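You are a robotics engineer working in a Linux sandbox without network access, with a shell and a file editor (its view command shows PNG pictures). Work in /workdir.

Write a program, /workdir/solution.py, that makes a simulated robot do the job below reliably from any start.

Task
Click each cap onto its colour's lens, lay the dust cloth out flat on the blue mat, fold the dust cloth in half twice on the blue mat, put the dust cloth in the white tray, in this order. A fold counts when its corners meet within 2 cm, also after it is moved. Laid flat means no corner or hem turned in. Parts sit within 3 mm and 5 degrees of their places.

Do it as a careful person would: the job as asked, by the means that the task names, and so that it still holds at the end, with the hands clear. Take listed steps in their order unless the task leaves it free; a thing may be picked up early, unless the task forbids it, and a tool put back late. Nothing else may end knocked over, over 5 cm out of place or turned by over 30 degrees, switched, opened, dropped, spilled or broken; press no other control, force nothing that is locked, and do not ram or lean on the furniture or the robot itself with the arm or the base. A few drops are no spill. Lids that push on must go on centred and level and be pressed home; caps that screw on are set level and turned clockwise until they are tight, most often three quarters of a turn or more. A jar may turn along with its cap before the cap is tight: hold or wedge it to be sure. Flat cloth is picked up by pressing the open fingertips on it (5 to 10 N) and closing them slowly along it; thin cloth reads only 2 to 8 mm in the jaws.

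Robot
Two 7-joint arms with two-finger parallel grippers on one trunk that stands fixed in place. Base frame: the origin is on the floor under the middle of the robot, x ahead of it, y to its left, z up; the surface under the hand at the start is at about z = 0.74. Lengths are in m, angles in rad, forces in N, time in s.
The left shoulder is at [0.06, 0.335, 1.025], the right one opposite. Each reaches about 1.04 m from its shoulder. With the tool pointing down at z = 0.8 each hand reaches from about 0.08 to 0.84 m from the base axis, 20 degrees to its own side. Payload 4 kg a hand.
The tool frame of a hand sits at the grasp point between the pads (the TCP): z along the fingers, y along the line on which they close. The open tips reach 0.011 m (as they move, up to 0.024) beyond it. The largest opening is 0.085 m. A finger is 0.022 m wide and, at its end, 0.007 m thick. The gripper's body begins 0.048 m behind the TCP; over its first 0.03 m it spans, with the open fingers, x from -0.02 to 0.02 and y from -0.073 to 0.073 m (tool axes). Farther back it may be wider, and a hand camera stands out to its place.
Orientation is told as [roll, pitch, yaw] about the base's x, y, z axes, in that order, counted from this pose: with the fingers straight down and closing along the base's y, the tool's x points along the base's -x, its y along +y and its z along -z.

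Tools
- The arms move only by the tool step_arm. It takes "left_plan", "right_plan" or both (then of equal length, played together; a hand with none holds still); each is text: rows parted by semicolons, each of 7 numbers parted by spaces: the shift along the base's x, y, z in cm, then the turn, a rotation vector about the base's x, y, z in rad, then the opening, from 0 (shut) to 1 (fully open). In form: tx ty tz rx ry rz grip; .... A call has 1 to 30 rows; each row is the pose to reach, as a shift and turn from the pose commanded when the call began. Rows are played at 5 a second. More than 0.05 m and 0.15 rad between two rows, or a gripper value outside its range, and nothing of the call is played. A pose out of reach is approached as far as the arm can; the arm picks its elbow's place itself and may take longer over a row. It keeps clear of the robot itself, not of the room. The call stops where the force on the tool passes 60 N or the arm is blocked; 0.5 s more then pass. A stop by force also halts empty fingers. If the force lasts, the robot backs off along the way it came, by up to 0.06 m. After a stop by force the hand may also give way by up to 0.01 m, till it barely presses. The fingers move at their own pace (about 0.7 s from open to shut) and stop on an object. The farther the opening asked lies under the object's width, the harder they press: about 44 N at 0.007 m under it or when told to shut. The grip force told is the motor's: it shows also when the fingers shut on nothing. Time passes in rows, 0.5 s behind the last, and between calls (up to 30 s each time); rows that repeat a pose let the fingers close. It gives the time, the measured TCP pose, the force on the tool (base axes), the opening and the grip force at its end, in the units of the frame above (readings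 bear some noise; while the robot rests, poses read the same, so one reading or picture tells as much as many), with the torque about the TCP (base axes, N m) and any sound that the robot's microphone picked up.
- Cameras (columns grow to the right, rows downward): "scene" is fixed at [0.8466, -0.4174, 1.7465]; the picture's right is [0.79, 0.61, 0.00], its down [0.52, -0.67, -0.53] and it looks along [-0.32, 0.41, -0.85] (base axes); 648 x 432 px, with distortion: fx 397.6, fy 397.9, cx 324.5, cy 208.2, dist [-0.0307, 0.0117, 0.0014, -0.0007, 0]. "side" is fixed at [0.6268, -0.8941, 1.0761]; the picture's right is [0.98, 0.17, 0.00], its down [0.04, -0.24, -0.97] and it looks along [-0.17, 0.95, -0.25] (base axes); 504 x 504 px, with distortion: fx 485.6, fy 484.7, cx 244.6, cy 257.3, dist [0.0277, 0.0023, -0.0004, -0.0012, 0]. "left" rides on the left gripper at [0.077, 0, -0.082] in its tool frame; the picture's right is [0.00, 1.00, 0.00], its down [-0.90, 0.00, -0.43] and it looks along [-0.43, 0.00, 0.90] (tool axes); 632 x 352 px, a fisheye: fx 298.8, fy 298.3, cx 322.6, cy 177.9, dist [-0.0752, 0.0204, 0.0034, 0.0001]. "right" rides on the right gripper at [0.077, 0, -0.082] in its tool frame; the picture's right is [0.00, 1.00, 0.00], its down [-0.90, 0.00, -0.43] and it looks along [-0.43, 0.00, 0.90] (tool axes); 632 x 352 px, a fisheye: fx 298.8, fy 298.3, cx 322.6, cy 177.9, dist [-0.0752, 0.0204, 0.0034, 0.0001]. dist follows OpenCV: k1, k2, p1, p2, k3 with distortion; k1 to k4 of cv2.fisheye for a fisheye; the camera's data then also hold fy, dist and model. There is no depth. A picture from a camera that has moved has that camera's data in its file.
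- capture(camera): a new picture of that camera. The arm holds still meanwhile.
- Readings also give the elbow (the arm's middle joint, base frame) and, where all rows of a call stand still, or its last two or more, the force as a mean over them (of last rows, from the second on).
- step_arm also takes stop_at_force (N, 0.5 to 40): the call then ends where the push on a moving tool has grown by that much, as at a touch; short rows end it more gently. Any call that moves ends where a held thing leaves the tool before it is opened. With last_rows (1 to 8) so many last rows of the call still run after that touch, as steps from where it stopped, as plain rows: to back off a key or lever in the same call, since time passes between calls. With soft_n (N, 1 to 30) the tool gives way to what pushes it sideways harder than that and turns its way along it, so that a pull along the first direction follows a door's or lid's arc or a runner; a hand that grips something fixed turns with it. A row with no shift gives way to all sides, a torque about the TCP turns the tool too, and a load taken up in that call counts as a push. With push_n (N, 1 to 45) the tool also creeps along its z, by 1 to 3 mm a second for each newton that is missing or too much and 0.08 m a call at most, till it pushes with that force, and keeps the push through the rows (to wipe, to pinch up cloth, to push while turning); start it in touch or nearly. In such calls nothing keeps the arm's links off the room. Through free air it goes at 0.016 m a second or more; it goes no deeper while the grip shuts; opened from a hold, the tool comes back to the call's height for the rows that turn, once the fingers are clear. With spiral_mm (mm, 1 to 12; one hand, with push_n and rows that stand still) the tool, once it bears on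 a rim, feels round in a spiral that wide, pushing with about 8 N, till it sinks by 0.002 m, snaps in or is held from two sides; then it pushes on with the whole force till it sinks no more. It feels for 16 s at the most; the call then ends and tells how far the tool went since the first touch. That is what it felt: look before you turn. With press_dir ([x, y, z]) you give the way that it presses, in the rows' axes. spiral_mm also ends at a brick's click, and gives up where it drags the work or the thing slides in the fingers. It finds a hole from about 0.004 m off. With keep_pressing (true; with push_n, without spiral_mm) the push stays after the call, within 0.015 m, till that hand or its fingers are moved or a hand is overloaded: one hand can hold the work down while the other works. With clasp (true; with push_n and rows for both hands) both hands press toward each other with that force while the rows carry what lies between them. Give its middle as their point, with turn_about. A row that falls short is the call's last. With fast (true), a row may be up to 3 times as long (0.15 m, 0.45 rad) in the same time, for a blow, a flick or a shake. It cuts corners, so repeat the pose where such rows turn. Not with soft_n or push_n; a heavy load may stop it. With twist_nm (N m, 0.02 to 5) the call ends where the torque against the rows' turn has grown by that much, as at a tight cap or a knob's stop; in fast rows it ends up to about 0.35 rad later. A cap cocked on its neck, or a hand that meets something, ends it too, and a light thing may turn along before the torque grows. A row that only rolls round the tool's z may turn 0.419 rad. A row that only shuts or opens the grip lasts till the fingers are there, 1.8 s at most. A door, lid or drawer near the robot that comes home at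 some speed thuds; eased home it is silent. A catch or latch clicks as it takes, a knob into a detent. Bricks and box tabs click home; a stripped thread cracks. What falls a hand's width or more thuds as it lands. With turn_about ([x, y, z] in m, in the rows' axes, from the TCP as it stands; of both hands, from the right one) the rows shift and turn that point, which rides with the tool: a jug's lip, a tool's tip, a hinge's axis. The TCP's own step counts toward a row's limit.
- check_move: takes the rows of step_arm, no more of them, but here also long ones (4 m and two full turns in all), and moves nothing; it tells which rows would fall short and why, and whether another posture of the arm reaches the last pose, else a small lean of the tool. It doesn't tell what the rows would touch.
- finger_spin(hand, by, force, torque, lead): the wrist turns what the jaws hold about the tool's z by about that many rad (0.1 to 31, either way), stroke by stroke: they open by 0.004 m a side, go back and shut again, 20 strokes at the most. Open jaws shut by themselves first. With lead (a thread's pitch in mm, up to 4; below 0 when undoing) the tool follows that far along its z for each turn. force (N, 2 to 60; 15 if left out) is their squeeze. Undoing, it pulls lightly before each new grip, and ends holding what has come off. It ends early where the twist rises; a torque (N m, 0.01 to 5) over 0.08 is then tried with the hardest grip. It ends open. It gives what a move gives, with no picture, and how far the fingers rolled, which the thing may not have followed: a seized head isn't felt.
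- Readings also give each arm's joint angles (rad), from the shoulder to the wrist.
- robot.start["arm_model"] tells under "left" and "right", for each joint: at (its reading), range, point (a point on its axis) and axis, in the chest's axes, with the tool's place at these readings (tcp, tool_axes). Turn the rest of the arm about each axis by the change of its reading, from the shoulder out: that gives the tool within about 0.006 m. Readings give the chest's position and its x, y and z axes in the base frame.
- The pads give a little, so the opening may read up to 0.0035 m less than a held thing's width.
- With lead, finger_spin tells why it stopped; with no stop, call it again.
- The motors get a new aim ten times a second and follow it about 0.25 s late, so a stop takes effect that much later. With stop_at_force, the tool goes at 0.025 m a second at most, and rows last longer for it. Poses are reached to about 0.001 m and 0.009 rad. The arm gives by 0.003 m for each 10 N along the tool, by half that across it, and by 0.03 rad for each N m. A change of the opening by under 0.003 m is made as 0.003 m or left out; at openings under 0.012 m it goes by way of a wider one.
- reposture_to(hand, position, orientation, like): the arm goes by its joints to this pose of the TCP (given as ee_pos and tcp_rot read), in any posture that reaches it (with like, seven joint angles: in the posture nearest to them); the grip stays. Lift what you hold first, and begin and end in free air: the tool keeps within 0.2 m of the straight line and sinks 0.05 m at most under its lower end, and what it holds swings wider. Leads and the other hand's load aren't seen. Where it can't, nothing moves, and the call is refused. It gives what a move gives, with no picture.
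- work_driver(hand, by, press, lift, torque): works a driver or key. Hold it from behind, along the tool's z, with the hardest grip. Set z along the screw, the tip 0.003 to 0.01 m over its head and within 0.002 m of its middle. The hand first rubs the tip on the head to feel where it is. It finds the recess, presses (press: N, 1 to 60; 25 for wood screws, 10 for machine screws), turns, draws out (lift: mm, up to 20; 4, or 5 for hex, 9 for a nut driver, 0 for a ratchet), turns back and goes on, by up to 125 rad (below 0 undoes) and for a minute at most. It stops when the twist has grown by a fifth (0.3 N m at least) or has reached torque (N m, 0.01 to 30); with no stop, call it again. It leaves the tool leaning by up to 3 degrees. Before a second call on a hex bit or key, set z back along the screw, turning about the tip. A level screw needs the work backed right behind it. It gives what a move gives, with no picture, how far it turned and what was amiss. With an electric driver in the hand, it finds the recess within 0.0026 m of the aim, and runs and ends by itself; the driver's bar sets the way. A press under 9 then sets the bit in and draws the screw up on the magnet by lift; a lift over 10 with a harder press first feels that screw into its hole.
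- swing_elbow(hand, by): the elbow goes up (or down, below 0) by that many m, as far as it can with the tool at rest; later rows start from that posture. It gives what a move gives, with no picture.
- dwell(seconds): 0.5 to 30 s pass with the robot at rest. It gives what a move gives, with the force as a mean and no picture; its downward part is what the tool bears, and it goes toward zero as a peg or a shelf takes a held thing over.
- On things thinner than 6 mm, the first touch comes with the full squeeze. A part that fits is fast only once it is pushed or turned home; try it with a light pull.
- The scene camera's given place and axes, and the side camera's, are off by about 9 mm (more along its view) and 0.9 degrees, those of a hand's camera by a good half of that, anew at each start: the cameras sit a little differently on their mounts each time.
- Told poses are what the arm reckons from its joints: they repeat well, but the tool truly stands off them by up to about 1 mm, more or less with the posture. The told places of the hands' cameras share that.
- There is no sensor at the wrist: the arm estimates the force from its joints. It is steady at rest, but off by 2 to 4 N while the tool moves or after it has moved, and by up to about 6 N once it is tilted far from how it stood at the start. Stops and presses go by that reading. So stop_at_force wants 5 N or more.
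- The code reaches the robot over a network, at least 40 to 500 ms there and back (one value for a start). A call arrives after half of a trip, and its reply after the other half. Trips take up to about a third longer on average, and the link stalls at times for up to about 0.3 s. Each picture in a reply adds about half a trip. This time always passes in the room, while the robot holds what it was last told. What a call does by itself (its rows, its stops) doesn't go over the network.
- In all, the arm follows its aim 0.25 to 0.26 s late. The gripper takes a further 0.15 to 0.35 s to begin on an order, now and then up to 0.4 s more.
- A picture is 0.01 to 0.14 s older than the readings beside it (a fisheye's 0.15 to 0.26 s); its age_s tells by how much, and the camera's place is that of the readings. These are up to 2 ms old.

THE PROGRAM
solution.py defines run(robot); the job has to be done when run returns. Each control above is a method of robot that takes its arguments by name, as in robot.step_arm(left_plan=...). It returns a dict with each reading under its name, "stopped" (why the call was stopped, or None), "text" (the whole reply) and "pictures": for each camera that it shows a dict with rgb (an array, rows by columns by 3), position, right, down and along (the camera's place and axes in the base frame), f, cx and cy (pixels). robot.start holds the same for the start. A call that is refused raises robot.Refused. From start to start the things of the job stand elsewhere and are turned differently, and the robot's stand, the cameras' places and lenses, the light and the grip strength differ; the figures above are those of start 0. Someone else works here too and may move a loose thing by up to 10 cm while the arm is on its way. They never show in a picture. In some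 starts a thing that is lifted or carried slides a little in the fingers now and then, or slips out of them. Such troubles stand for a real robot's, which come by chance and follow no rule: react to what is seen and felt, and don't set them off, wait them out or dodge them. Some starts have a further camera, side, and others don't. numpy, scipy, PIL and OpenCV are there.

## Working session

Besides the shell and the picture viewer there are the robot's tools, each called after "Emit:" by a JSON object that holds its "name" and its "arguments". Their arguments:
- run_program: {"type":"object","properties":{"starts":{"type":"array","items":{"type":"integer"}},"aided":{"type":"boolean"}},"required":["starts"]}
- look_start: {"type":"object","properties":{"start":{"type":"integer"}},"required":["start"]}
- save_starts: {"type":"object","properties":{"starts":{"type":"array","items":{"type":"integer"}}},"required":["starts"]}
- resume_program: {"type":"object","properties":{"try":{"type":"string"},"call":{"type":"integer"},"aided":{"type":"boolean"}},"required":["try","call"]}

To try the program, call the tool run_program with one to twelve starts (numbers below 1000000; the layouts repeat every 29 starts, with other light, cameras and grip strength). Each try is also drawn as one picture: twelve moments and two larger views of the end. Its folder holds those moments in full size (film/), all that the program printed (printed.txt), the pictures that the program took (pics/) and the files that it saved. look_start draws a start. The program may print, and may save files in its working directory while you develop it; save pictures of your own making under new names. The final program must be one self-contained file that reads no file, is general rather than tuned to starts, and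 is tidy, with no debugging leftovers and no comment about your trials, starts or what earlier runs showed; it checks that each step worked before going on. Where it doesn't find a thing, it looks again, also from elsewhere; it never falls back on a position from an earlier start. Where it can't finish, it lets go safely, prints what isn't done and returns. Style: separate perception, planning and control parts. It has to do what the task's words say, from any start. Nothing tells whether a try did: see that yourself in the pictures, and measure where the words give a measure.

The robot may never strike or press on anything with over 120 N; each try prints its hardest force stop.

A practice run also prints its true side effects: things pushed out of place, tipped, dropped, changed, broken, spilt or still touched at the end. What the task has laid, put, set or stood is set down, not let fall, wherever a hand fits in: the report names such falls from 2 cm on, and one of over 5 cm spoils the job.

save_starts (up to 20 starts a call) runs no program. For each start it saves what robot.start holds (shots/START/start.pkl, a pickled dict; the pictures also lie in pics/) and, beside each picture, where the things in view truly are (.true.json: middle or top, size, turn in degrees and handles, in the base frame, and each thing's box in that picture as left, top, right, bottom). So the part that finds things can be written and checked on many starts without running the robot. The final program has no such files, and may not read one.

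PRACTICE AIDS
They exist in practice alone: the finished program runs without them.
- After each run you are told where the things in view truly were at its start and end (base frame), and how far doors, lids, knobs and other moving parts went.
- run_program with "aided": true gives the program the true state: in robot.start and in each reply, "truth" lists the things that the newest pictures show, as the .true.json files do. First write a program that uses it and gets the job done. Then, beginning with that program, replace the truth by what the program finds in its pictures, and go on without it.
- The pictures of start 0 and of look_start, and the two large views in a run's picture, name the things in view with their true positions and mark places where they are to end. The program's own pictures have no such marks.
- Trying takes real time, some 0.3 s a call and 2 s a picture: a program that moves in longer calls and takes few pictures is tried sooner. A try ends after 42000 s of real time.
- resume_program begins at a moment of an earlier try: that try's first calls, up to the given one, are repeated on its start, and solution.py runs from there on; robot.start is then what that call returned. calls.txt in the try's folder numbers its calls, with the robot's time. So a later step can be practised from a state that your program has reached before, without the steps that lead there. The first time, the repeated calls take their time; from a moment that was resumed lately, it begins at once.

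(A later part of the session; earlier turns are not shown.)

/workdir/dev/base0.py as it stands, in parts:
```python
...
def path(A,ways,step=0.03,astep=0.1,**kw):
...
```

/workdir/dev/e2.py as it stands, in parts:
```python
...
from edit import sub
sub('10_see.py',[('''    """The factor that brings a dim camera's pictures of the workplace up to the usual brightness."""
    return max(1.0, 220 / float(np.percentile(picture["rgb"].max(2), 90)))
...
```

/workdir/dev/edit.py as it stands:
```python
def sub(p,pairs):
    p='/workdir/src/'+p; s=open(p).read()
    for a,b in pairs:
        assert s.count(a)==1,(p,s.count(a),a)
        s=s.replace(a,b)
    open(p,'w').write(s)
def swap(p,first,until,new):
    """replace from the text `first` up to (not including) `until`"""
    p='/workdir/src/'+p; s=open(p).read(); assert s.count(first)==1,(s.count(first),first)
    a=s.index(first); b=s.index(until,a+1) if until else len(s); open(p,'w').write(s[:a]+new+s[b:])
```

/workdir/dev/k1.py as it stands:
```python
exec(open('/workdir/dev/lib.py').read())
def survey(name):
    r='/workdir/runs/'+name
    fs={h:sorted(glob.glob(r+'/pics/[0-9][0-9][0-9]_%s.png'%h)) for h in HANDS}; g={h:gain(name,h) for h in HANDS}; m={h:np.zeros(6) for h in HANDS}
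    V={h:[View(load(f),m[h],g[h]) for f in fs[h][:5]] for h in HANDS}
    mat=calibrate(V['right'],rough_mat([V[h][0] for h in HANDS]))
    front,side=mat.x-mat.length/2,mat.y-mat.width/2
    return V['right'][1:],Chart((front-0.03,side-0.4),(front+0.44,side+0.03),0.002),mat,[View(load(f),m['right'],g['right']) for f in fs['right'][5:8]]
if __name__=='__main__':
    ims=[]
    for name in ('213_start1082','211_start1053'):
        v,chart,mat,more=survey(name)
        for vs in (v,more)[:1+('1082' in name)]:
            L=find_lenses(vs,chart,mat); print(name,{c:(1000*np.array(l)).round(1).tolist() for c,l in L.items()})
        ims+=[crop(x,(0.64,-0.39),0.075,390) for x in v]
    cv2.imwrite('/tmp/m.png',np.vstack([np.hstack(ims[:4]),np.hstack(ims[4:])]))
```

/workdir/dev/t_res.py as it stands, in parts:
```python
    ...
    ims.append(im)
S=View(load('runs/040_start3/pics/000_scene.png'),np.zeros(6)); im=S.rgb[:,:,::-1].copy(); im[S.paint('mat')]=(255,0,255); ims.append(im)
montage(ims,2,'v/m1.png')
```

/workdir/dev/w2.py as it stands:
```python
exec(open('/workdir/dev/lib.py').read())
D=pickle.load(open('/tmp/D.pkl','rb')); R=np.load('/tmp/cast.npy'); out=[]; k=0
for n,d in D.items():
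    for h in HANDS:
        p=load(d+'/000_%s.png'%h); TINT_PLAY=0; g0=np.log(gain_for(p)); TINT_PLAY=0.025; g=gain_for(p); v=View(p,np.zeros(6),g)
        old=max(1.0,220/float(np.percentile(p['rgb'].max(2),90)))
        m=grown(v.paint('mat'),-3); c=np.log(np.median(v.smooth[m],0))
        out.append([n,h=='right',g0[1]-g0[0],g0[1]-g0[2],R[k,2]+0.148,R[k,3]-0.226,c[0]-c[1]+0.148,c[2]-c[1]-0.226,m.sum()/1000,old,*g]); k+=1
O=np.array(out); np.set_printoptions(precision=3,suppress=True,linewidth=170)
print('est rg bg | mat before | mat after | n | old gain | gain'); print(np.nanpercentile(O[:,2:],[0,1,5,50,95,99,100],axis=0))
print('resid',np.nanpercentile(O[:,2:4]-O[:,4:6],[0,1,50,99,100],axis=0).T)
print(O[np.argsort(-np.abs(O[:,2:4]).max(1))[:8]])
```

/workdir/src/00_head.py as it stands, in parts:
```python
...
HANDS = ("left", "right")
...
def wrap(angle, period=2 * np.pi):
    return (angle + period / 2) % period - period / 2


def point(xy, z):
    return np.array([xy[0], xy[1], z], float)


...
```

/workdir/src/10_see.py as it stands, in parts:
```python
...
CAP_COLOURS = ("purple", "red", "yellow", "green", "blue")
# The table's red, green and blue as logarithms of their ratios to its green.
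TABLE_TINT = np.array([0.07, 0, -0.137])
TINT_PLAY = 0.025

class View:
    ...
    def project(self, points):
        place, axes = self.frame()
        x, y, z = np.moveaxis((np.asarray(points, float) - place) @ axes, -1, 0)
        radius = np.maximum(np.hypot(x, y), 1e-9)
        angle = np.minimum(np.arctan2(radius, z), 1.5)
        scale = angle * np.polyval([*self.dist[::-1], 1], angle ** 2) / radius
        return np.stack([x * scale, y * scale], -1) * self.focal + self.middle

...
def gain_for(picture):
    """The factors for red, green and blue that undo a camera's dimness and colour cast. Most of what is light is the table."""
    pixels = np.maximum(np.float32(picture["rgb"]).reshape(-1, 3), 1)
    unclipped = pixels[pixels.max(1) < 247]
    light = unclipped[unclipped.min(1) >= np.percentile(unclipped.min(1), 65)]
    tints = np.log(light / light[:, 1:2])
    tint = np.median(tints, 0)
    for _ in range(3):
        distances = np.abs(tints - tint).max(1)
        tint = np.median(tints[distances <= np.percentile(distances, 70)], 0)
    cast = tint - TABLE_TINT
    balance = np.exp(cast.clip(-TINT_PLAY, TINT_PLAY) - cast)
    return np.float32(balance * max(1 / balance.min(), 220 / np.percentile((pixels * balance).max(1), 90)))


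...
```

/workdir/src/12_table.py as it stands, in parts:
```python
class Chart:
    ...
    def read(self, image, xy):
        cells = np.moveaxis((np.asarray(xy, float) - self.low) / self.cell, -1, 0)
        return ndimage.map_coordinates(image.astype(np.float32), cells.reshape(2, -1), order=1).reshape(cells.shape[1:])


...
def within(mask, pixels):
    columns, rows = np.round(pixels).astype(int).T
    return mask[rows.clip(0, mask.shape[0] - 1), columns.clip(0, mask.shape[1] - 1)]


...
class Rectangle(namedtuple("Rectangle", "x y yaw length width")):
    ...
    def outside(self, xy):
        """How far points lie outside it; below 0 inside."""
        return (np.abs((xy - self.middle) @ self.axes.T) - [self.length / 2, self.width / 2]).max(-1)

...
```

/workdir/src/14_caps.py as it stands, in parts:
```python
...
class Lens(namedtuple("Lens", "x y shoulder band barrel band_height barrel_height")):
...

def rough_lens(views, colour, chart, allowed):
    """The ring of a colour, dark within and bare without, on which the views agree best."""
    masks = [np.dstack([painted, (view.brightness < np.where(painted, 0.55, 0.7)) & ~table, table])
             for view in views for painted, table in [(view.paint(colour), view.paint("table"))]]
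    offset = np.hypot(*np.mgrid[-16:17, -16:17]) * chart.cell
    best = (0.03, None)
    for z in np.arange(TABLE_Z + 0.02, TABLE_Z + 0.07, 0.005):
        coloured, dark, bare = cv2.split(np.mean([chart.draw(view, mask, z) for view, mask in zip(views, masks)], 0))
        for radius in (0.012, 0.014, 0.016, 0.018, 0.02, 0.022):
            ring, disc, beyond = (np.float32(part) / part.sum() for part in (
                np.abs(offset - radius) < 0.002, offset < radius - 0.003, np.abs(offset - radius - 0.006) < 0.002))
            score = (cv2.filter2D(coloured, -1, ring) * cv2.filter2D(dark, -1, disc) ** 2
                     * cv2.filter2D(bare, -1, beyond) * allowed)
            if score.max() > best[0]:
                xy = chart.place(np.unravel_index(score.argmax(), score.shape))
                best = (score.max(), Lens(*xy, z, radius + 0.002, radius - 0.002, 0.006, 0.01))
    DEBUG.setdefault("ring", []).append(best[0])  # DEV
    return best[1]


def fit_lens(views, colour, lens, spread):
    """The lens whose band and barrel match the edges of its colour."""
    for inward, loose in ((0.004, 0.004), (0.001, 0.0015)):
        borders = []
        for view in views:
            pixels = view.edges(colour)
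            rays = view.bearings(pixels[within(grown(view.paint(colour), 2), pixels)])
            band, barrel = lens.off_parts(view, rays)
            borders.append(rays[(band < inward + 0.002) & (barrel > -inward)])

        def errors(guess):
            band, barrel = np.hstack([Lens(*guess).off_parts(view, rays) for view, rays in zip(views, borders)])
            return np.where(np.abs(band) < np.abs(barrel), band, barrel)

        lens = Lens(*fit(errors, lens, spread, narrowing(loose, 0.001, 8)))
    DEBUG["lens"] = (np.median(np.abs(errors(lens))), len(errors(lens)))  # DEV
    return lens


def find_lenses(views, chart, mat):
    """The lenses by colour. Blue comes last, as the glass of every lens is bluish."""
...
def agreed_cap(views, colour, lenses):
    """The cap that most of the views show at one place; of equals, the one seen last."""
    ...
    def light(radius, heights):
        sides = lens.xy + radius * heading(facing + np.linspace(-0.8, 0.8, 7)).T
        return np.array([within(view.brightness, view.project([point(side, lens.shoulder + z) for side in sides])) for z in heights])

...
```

```bash
cd /workdir && cat > dev/e3.py <<'EOF'
import sys; sys.path.insert(0,'dev')
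from edit import sub
sub('10_see.py',[(''' and colour cast. Most of what is light is the table."""''',''' and colour cast. What is light is mostly table or mat."""'''),
('''    tints = np.log(light / light[:, 1:2])
    tint = np.median(tints, 0)
    for _ in range(3):
        distances = np.abs(tints - tint).max(1)
        tint = np.median(tints[distances <= np.percentile(distances, 70)], 0)
    cast = tint - TABLE_TINT
''','''    casts = np.vstack([np.log(light / light[:, 1:2]) - tint for tint in (TABLE_TINT, MAT_TINT)])
    cast = np.zeros(3)
    for _ in range(4):
        distances = np.linalg.norm(casts - cast, axis=1)
        cast = np.median(casts[distances <= np.percentile(distances, 35)], 0)
'''),('''# The table's red, green and blue as logarithms of their ratios to its green.
TABLE_TINT = np.array([0.07, 0, -0.137])
''','''# Red, green and blue as logarithms of their ratios to green.
TABLE_TINT = (0.065, 0, -0.145)
MAT_TINT = (-0.15, 0, 0.225)
''')])
EOF
python3 dev/e3.py; python3 dev/w2.py 2>&1 | head -20; cat > dev/w3.py <<'EOF'
exec(open('/workdir/dev/k1.py').read().split("if __name__")[0])
import os,re
from multiprocessing import Pool
X={'purple':(0.503,0.770,0.014),'red':(0.555,0.776,0.016),'yellow':(0.611,0.784,0.018),'green':(0.670,0.772,0.020),'blue':(0.733,0.780,0.022)}
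_load=load; CAST=[np.ones(3)]
def load(f):
    p=_load(f); p['rgb']=np.uint8(np.clip(p['rgb']*CAST[0],0,255)); return p
def one(a):
    name,cast=a; CAST[0]=np.exp(cast)/np.exp(np.mean(cast))
    try: v,chart,mat,_=survey(name); L=find_lenses(v,chart,mat)
    except Exception as e: return name,cast,None,repr(e)
    E={c:1000*np.array([l.x-X[c][0],l.y-(round(mat.y-0.04,2)+0.04-0.31),l.shoulder-X[c][1],l.band-X[c][2]]) for c,l in L.items()}
    caps={c:agreed_cap(v,c,list(L.values())) for c in CAP_COLOURS}; y=caps['yellow']
    hue=y and float(np.median([within(x.hsv[...,0],x.project([point(y.xy,0.752)]).clip(0,[631,351]))[0] for x in v]))
    return name,cast,E,([c for c in caps if not caps[c]],hue)
if __name__=='__main__':
    N={}
    for d in sorted(glob.glob('/workdir/runs/*_start1[0-9][0-9][0-9]')):
        if os.path.exists(d+'/pics/000_scene.png') and int(d.split('/')[-1][:3]) in (188,189,198,208,211,212,213): N[d[-4:]]=d.split('/')[-1]
    N=list(N.values())
    jobs=[(n,(0,0,0)) for n in N] if sys.argv[1]=='real' else [(N[(7*k)%len(N)],(round(0.16*np.cos(a),2),0,round(0.16*np.sin(a),2))) for k,a in enumerate(np.arange(24)*np.pi/12)]
    with Pool(2) as p: R=p.map(one,jobs)
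    for n,c,E,x in R:
        if E is None or len(E)<5 or np.abs(list(E.values())).max()>3.5 or x[0] or '1082' in n: print(n,c,E and {k:e.round(1).tolist() for k,e in E.items()},x)
    A=np.array([e for _,_,E,_ in R if E for e in E.values()]); print(len(R),len(A),'max err',np.abs(A).max(0).round(1),'yellow hue',np.percentile([x[1] for _,_,E,x in R if E and x[1]],[0,5,50,100]).round(1))
EOF
time OMP_NUM_THREADS=1 python3 dev/w3.py real; OMP_NUM_THREADS=1 python3 dev/w3.py synth
```

```text
est rg bg | mat before | mat after | n | old gain | gain
[[-0.096 -0.117 -0.086 -0.155 -0.04  -0.163  4.62   1.     1.     1.     1.   ]
 [-0.065 -0.071 -0.067 -0.06  -0.035 -0.051 16.347  1.     1.     1.     1.   ]
 [-0.046 -0.045 -0.051 -0.041 -0.03  -0.035 18.198  1.     1.     1.     1.   ]
 [ 0.    -0.001 -0.     0.    -0.     0.002 29.663  1.     1.009  1.013  1.009]
 [ 0.044  0.045  0.048  0.042  0.031  0.038 53.676  1.134  1.134  1.139  1.143]
 [ 0.067  0.068  0.067  0.077  0.037  0.052 58.821  1.215  1.223  1.215  1.242]
 [ 0.214  0.104  0.103  0.106  0.045  0.061 65.227  1.606  1.606  1.593  1.593]]
resid [[-0.027 -0.017 -0.     0.009  0.015]
 [-0.038 -0.035 -0.001  0.034  0.189]]
[[  35.       0.       0.214   -0.102      nan      nan    0.033   -0.034   28.2      1.       1.       1.208    1.306]
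 [1082.       1.       0.104   -0.117    0.103   -0.085    0.031    0.002   22.299    1.122    1.122    1.214    1.332]
 [1053.       1.      -0.028    0.104   -0.021    0.106   -0.018    0.027   23.442    1.       1.085    1.082    1.   ]
 [   5.       0.      -0.096    0.066   -0.086    0.043   -0.017    0.001   44.501    1.       1.119    1.042    1.   ]
 [1073.       1.      -0.04     0.09    -0.041    0.103   -0.027    0.038   22.365    1.       1.084    1.068    1.   ]
 [ 216.       0.      -0.045    0.084   -0.051    0.077   -0.031    0.018   48.421    1.078    1.084    1.063    1.001]
 [  11.       1.      -0.079    0.013   -0.082    0.035   -0.028    0.035   18.076    1.048    1.068    1.011    1.011]
 [ 219.       1.       0.024   -0.075    0.034   -0.063    0.034   -0.013   26.222    1.       1.       1.       1.051]]
188_start1015 (0, 0, 0) {'purple': [0.5, 10.0, -1.1, 0.0], 'red': [0.4, 10.2, -0.8, 0.0], 'yellow': [0.5, 10.5, -0.8, 0.2], 'green': [0.6, 10.9, -2.0, -0.0], 'blue': [0.7, 11.3, 0.2, -0.1]} ([], 59.232872009277344)
188_start1020 (0, 0, 0) {'purple': [0.3, 9.4, -1.4, 0.0], 'red': [0.1, 9.2, -0.6, 0.1], 'yellow': [0.2, 8.9, -0.2, 0.2], 'green': [0.3, 8.8, -1.6, -0.2], 'blue': [1.4, 8.2, -2.5, -0.1]} ([], 51.020530700683594)
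188_start1022 (0, 0, 0) {'purple': [-1.6, 9.9, -1.2, 0.1], 'red': [-1.2, 10.0, -0.3, 0.1], 'yellow': [-1.1, 9.9, -0.0, 0.2], 'green': [-0.7, 10.1, -0.8, -0.0], 'blue': [-0.0, 9.7, -1.3, -0.2]} ([], 48.586936950683594)
188_start1023 (0, 0, 0) {'purple': [-0.3, 10.2, -1.3, 0.1], 'red': [-0.3, 10.1, -0.3, 0.1], 'yellow': [-0.2, 9.9, -0.8, 0.2], 'green': [-0.1, 9.8, -0.8, 0.0], 'blue': [0.9, 9.5, -1.3, 0.1]} ([], 50.188377380371094)
189_start1026 (0, 0, 0) {'purple': [-0.0, 8.3, -1.6, 0.0], 'red': [0.1, 8.2, -0.8, 0.1], 'yellow': [0.3, 8.2, -0.6, 0.2], 'green': [0.6, 8.2, -0.8, -0.0], 'blue': [1.2, 7.9, -0.9, -0.0]} ([], 59.528236389160156)
189_start1029 (0, 0, 0) {'purple': [0.4, 8.8, -1.0, 0.1], 'red': [0.5, 9.0, -0.5, 0.1], 'yellow': [0.7, 9.1, -0.3, 0.2], 'green': [0.8, 9.1, -0.5, 0.0], 'blue': [1.3, 9.1, 0.0, 0.2]} ([], 54.665802001953125)
189_start1033 (0, 0, 0) {'purple': [0.1, -8.1, -1.2, 0.1], 'red': [0.4, -8.0, -0.6, 0.1], 'yellow': [0.9, -8.0, 0.3, 0.3], 'green': [1.3, -7.9, -0.2, 0.1], 'blue': [2.0, -8.0, -0.4, 0.1]} ([], 57.11959457397461)
198_start1039 (0, 0, 0) {'purple': [-0.9, 9.7, -0.8, 0.0], 'red': [-0.9, 9.8, -0.4, 0.0], 'yellow': [-0.7, 9.8, -0.1, 0.2], 'green': [-0.6, 10.0, -0.4, -0.0], 'blue': [-0.5, 10.0, 0.3, -0.1]} ([], 48.78931427001953)
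198_start1044 (0, 0, 0) {'purple': [0.2, 9.5, -1.1, 0.0], 'red': [0.4, 9.6, -0.2, 0.0], 'yellow': [0.5, 9.8, -0.4, 0.2], 'green': [0.7, 9.9, -0.7, 0.0], 'blue': [1.2, 10.0, -0.8, -0.0]} ([], 53.60597610473633)
208_start1049 (0, 0, 0) {'purple': [0.2, 9.4, -0.6, 0.1], 'red': [0.2, 9.4, -0.4, 0.1], 'yellow': [0.4, 9.3, -0.5, 0.2], 'green': [0.6, 9.3, -0.5, 0.1], 'blue': [1.4, 9.1, -1.0, 0.1]} ([], 50.279422760009766)
211_start1059 (0, 0, 0) {'purple': [-1.0, 10.8, -0.5, 0.0], 'red': [-1.1, 10.8, -0.3, 0.0], 'yellow': [-1.1, 10.8, -0.5, 0.2], 'green': [-1.0, 10.9, -0.7, -0.0], 'blue': [-0.3, 10.7, -0.4, 0.1]} ([], 59.99365234375)
212_start1080 (0, 0, 0) {'purple': [-1.3, -18.5, -1.7, 0.1], 'red': [-1.0, -18.6, -0.5, 0.1], 'yellow': [-0.7, -18.8, -0.5, 0.2], 'green': [-0.4, -18.9, -0.6, 0.0], 'blue': [-0.2, -19.2, -0.2, -0.1]} ([], 53.06086349487305)
213_start1081 (0, 0, 0) {'purple': [-0.9, 10.7, -1.5, 0.1], 'red': [-0.8, 10.5, -0.9, 0.1], 'yellow': [-0.3, 10.2, -0.6, 0.2], 'green': [0.2, 10.0, -1.3, 0.0], 'blue': [0.8, 9.7, -0.7, 0.1]} ([], 55.43877410888672)
213_start1082 (0, 0, 0) {'purple': [0.4, -0.4, -1.3, 0.1], 'red': [0.6, -0.3, -0.5, 0.1], 'yellow': [0.9, -0.2, 0.0, 0.2], 'green': [1.2, 0.1, -0.7, -0.0], 'blue': [1.8, 0.1, -0.7, 0.0]} ([], 47.367061614990234)
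213_start1084 (0, 0, 0) {'purple': [0.8, 10.7, -1.0, 0.1], 'red': [0.8, 10.7, -0.2, 0.1], 'yellow': [0.8, 10.6, -0.7, 0.3], 'green': [0.9, 10.6, -0.5, -0.1], 'blue': [1.4, 10.3, -1.2, -0.1]} ([], 54.05481719970703)
76 380 max err [ 2.9 19.2  3.4  0.5] yellow hue [44.4 47.1 53.  60. ]
189_start1026 (np.float64(0.14), 0, np.float64(0.08)) {'purple': [-0.1, 8.3, -1.5, 0.1], 'red': [0.0, 8.3, -0.7, 0.1], 'yellow': [0.3, 8.2, -0.5, 0.2], 'green': [0.6, 8.2, -0.6, -0.0], 'blue': [1.3, 7.9, -0.9, -0.0]} ([], 59.9999885559082)
189_start1033 (np.float64(0.11), 0, np.float64(0.11)) {'purple': [0.2, -8.0, -1.0, 0.1], 'red': [0.4, -8.0, -0.5, 0.1], 'yellow': [1.0, -8.0, 0.4, 0.2], 'green': [1.3, -7.9, -0.4, 0.1], 'blue': [2.3, -8.1, -0.8, -0.0]} ([], 53.40886688232422)
211_start1068 (np.float64(-0.08), 0, np.float64(0.14)) None Trouble('the blue mat is not in sight')
212_start1075 (np.float64(-0.11), 0, np.float64(0.11)) {'purple': [0.7, -7.8, -1.5, 0.1], 'red': [0.8, -7.9, -0.9, 0.0], 'yellow': [1.0, -8.0, -0.8, 0.4], 'green': [1.4, -7.8, -0.7, 0.0], 'blue': [1.9, -7.8, -0.0, 0.1]} ([], 57.46678924560547)
213_start1082 (np.float64(-0.14), 0, np.float64(0.08)) {'purple': [0.5, -0.2, -1.1, 0.1], 'red': [0.6, -0.1, -0.4, 0.1], 'yellow': [0.9, -0.1, 0.1, 0.3], 'green': [1.2, 0.0, -0.5, 0.0], 'blue': [1.8, -0.0, -0.4, 0.1]} ([], 50.59096145629883)
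188_start1020 (np.float64(-0.16), 0, np.float64(0.0)) {'purple': [0.2, 9.4, -1.5, 0.0], 'red': [0.1, 9.2, -0.7, 0.0], 'yellow': [0.2, 9.0, -0.6, 0.3], 'green': [0.3, 8.8, -0.9, -0.1], 'blue': [1.1, 8.3, -1.9, -0.0]} ([], 54.17287826538086)
213_start1083 (np.float64(0.11), 0, np.float64(-0.11)) {'purple': [-0.2, 9.1, -0.3, -0.0], 'red': [-0.3, 9.2, -0.1, -0.0], 'yellow': [-0.3, 9.1, -0.4, 0.2], 'green': [-0.2, 9.2, -0.2, -0.1], 'blue': [1.1, 8.9, -0.4, 0.4]} ([], 59.99998474121094)
24 115 max err [3.  9.4 2.6 0.5] yellow hue [47.6 48.5 54.6 60. ]
real	2m54.186s
user	5m26.966s
sys	0m1.282s
```

```bash
cd /workdir && cat > dev/w4.py <<'EOF'
exec(open('/workdir/dev/lib.py').read())
D=pickle.load(open('/tmp/D.pkl','rb')); P=[load(d+'/000_%s.png'%h)['rgb'][::4,::4].reshape(-1,3).astype(np.float32) for d in D.values() for h in HANDS]
def est(pixels,lightp,keep,start):
    pixels=np.maximum(pixels,1); u=pixels[pixels.max(1)<247]; light=u[u.min(1)>=np.percentile(u.min(1),lightp)]
    casts=np.vstack([np.log(light/light[:,1:2])-t for t in (TABLE_TINT,MAT_TINT)]); cast=np.subtract(MAT_TINT,TABLE_TINT)*start
    for _ in range(4):
        d=np.linalg.norm(casts-cast,axis=1); cast=np.median(casts[d<=np.percentile(d,keep)],0)
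    return cast
base=[est(p,65,35,0) for p in P]; rng=np.random.default_rng(0); A=rng.uniform(0,6.28,(len(P),3))
for opt in ((65,35,0),(65,35,0.1),(65,35,0.17),(50,30,0.1)):
    s=str(opt)+' real %d'%sum(np.abs(est(p,*opt)-b).max()>0.04 for p,b in zip(P,base))
    for k,size in enumerate((0.1,0.16,0.22)):
        bad=0
        for p,b,a in zip(P,base,A[:,k]):
            c=size*np.array([np.cos(a),0,np.sin(a)]); g=np.exp(c-b); q=np.where(p.max(1,keepdims=True)>=247,255,np.minimum(p*g/g.mean(),255))
            bad+=np.abs(est(q,*opt)-c).max()>0.06
        s+=' | %.2f: %d'%(size,bad)
    print(s,'of',len(P))
EOF
python3 dev/w4.py; cat > dev/w5.py <<'EOF'
exec(open('/workdir/dev/w3.py').read().split("def one")[0])
src=open('/workdir/src/14_caps.py').read(); a=src.index('def rough_lens'); exec(src[a:src.index('def fit_lens')].replace('rough_lens','scored').replace('return best[1]','return best').replace('(0.03, None)','(0.001, None)'))
def one(name):
    v,chart,mat,_=survey(name); allowed=mat.outside(chart.xy)>0.015; out=[]
    for c in CAP_COLOURS:
        s,l=scored(v,c,chart,allowed); allowed&=np.linalg.norm(chart.xy-l.xy,axis=2)>0.035
        f=fit_lens(v,c,l,[0.004,0.004,0.008,0.003,0.003,0.001,0.001])
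        out.append([s,scored(v,c,chart,allowed)[0]/s,1000*abs(wrap(f.y+0.22,0.05))])
    return out
if __name__=='__main__':
    N={d[-4:]:d.split('/')[-1] for d in sorted(glob.glob('/workdir/runs/*_start1[0-9][0-9][0-9]')) if int(d.split('/')[-1][:3]) in (188,189,198,208,211,212,213)}
    with Pool(2) as p: R=np.array(p.map(one,N.values()))
    n=list(N)
    for k,c in enumerate(CAP_COLOURS): print(c,'score',[(n[i],float(R[i,k,0].round(3))) for i in np.argsort(R[:,k,0])[:3]],np.median(R[:,k,0]).round(2),'false/true',[(n[i],float(R[i,k,1].round(2))) for i in np.argsort(-R[:,k,1])[:3]],'y err',R[:,k,2].max().round(1))
EOF
OMP_NUM_THREADS=1 python3 dev/w5.py
```

```text
(65, 35, 0) real 0 | 0.10: 1 | 0.16: 1 | 0.22: 40 of 388
(65, 35, 0.1) real 0 | 0.10: 1 | 0.16: 2 | 0.22: 16 of 388
(65, 35, 0.17) real 0 | 0.10: 1 | 0.16: 11 | 0.22: 20 of 388
(50, 30, 0.1) real 0 | 0.10: 1 | 0.16: 3 | 0.22: 40 of 388
purple score [('1055', 0.366), ('1062', 0.401), ('1083', 0.401)] 0.46 false/true [('1079', 0.15), ('1075', 0.12), ('1036', 0.12)] y err 2.2
red score [('1018', 0.476), ('1054', 0.49), ('1015', 0.492)] 0.53 false/true [('1037', 0.09), ('1032', 0.06), ('1065', 0.04)] y err 2.1
yellow score [('1069', 0.381), ('1018', 0.39), ('1022', 0.395)] 0.51 false/true [('1035', 0.18), ('1067', 0.17), ('1074', 0.17)] y err 2.1
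green score [('1040', 0.182), ('1078', 0.211), ('1079', 0.219)] 0.31 false/true [('1022', 0.14), ('1079', 0.13), ('1081', 0.1)] y err 2.3
blue score [('1040', 0.155), ('1020', 0.158), ('1035', 0.16)] 0.2 false/true [('1032', 0.17), ('1020', 0.14), ('1012', 0.14)] y err 2.6
```

```bash
cd /workdir && cat final.sh && ./final.sh; awk 'length>135' solution.py | wc -l; grep -n -i "DEV\b\|debug\|truth\|start [0-9]\|imwrite\|open(" solution.py | head; wc -l solution.py; diff dev/solution_211.py solution.py
```

```text
#!/bin/bash
# tidy build: no DEV lines, two blank lines between top-level parts
cd /workdir; python3 - <<'Q'
import glob,re
parts=[]
for f in sorted(glob.glob('src/[0-8]*.py')):
    t=''.join(l for l in open(f) if not l.rstrip().endswith('# DEV')).strip('\n'); parts.append(t)
s=re.sub(r'\n{4,}','\n\n\n','\n\n\n'.join(parts))+'\n'
assert not re.search(r'DEBUG|\blog\w*\(' ,s.replace('np.log(','')),re.findall(r'.*(?:DEBUG|\blog\w*\().*',s)
open('solution.py','w').write(s)
Q
python3 -m py_compile solution.py; python3 dev/names.py solution.py x; wc solution.py; awk 'length>135' solution.py | wc -l
UNDEFINED self in top
ATTR? self shoulder 404
ATTR? self barrel_height 404
ATTR? self axis 508
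ATTR? self axis 522
ATTR? self band 407
ATTR? self shoulder 407
ATTR? self barrel 408
ATTR? self shoulder 408
ATTR? self radius 498
ATTR? self axis 524
ATTR? self shoulder 407
ATTR? self band_height 407
ATTR? self axis 502
ATTR? self axis 498
ATTR? self radius 512
ATTR? self axis 498
ATTR? self radius 525
ATTR? self axis 512
ATTR? self axis 525
unused ['__init__', 'run']
  2294  12893 110401 solution.py
0
0
2294 solution.py
92a93,96
> # Red, green and blue as logarithms of their ratios to green.
> TABLE_TINT = (0.065, 0, -0.145)
> MAT_TINT = (-0.15, 0, 0.225)
> TINT_PLAY = 0.025
96c100
<     """A picture, brightened by a gain, and its fisheye camera, whose told place is corrected by a mount (shift and turn)."""
---
>     """A picture, corrected by a gain, and its fisheye camera, whose told place is corrected by a mount (shift and turn)."""
150,151c154,164
<     """The factor that brings a dim camera's pictures of the workplace up to the usual brightness."""
<     return max(1.0, 220 / float(np.percentile(picture["rgb"].max(2), 90)))
---
>     """The factors for red, green and blue that undo a camera's dimness and colour cast. What is light is mostly table or mat."""
>     pixels = np.maximum(np.float32(picture["rgb"]).reshape(-1, 3), 1)
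>     unclipped = pixels[pixels.max(1) < 247]
>     light = unclipped[unclipped.min(1) >= np.percentile(unclipped.min(1), 65)]
>     casts = np.vstack([np.log(light / light[:, 1:2]) - tint for tint in (TABLE_TINT, MAT_TINT)])
>     cast = np.zeros(3)
>     for _ in range(4):
>         distances = np.linalg.norm(casts - cast, axis=1)
>         cast = np.median(casts[distances <= np.percentile(distances, 35)], 0)
>     balance = np.exp(cast.clip(-TINT_PLAY, TINT_PLAY) - cast)
>     return np.float32(balance * max(1 / balance.min(), 220 / np.percentile((pixels * balance).max(1), 90)))
```

```bash
cd /workdir && cp solution.py dev/solution_214.py && cp -r src src_bak_214
```

```text
(no output)
```

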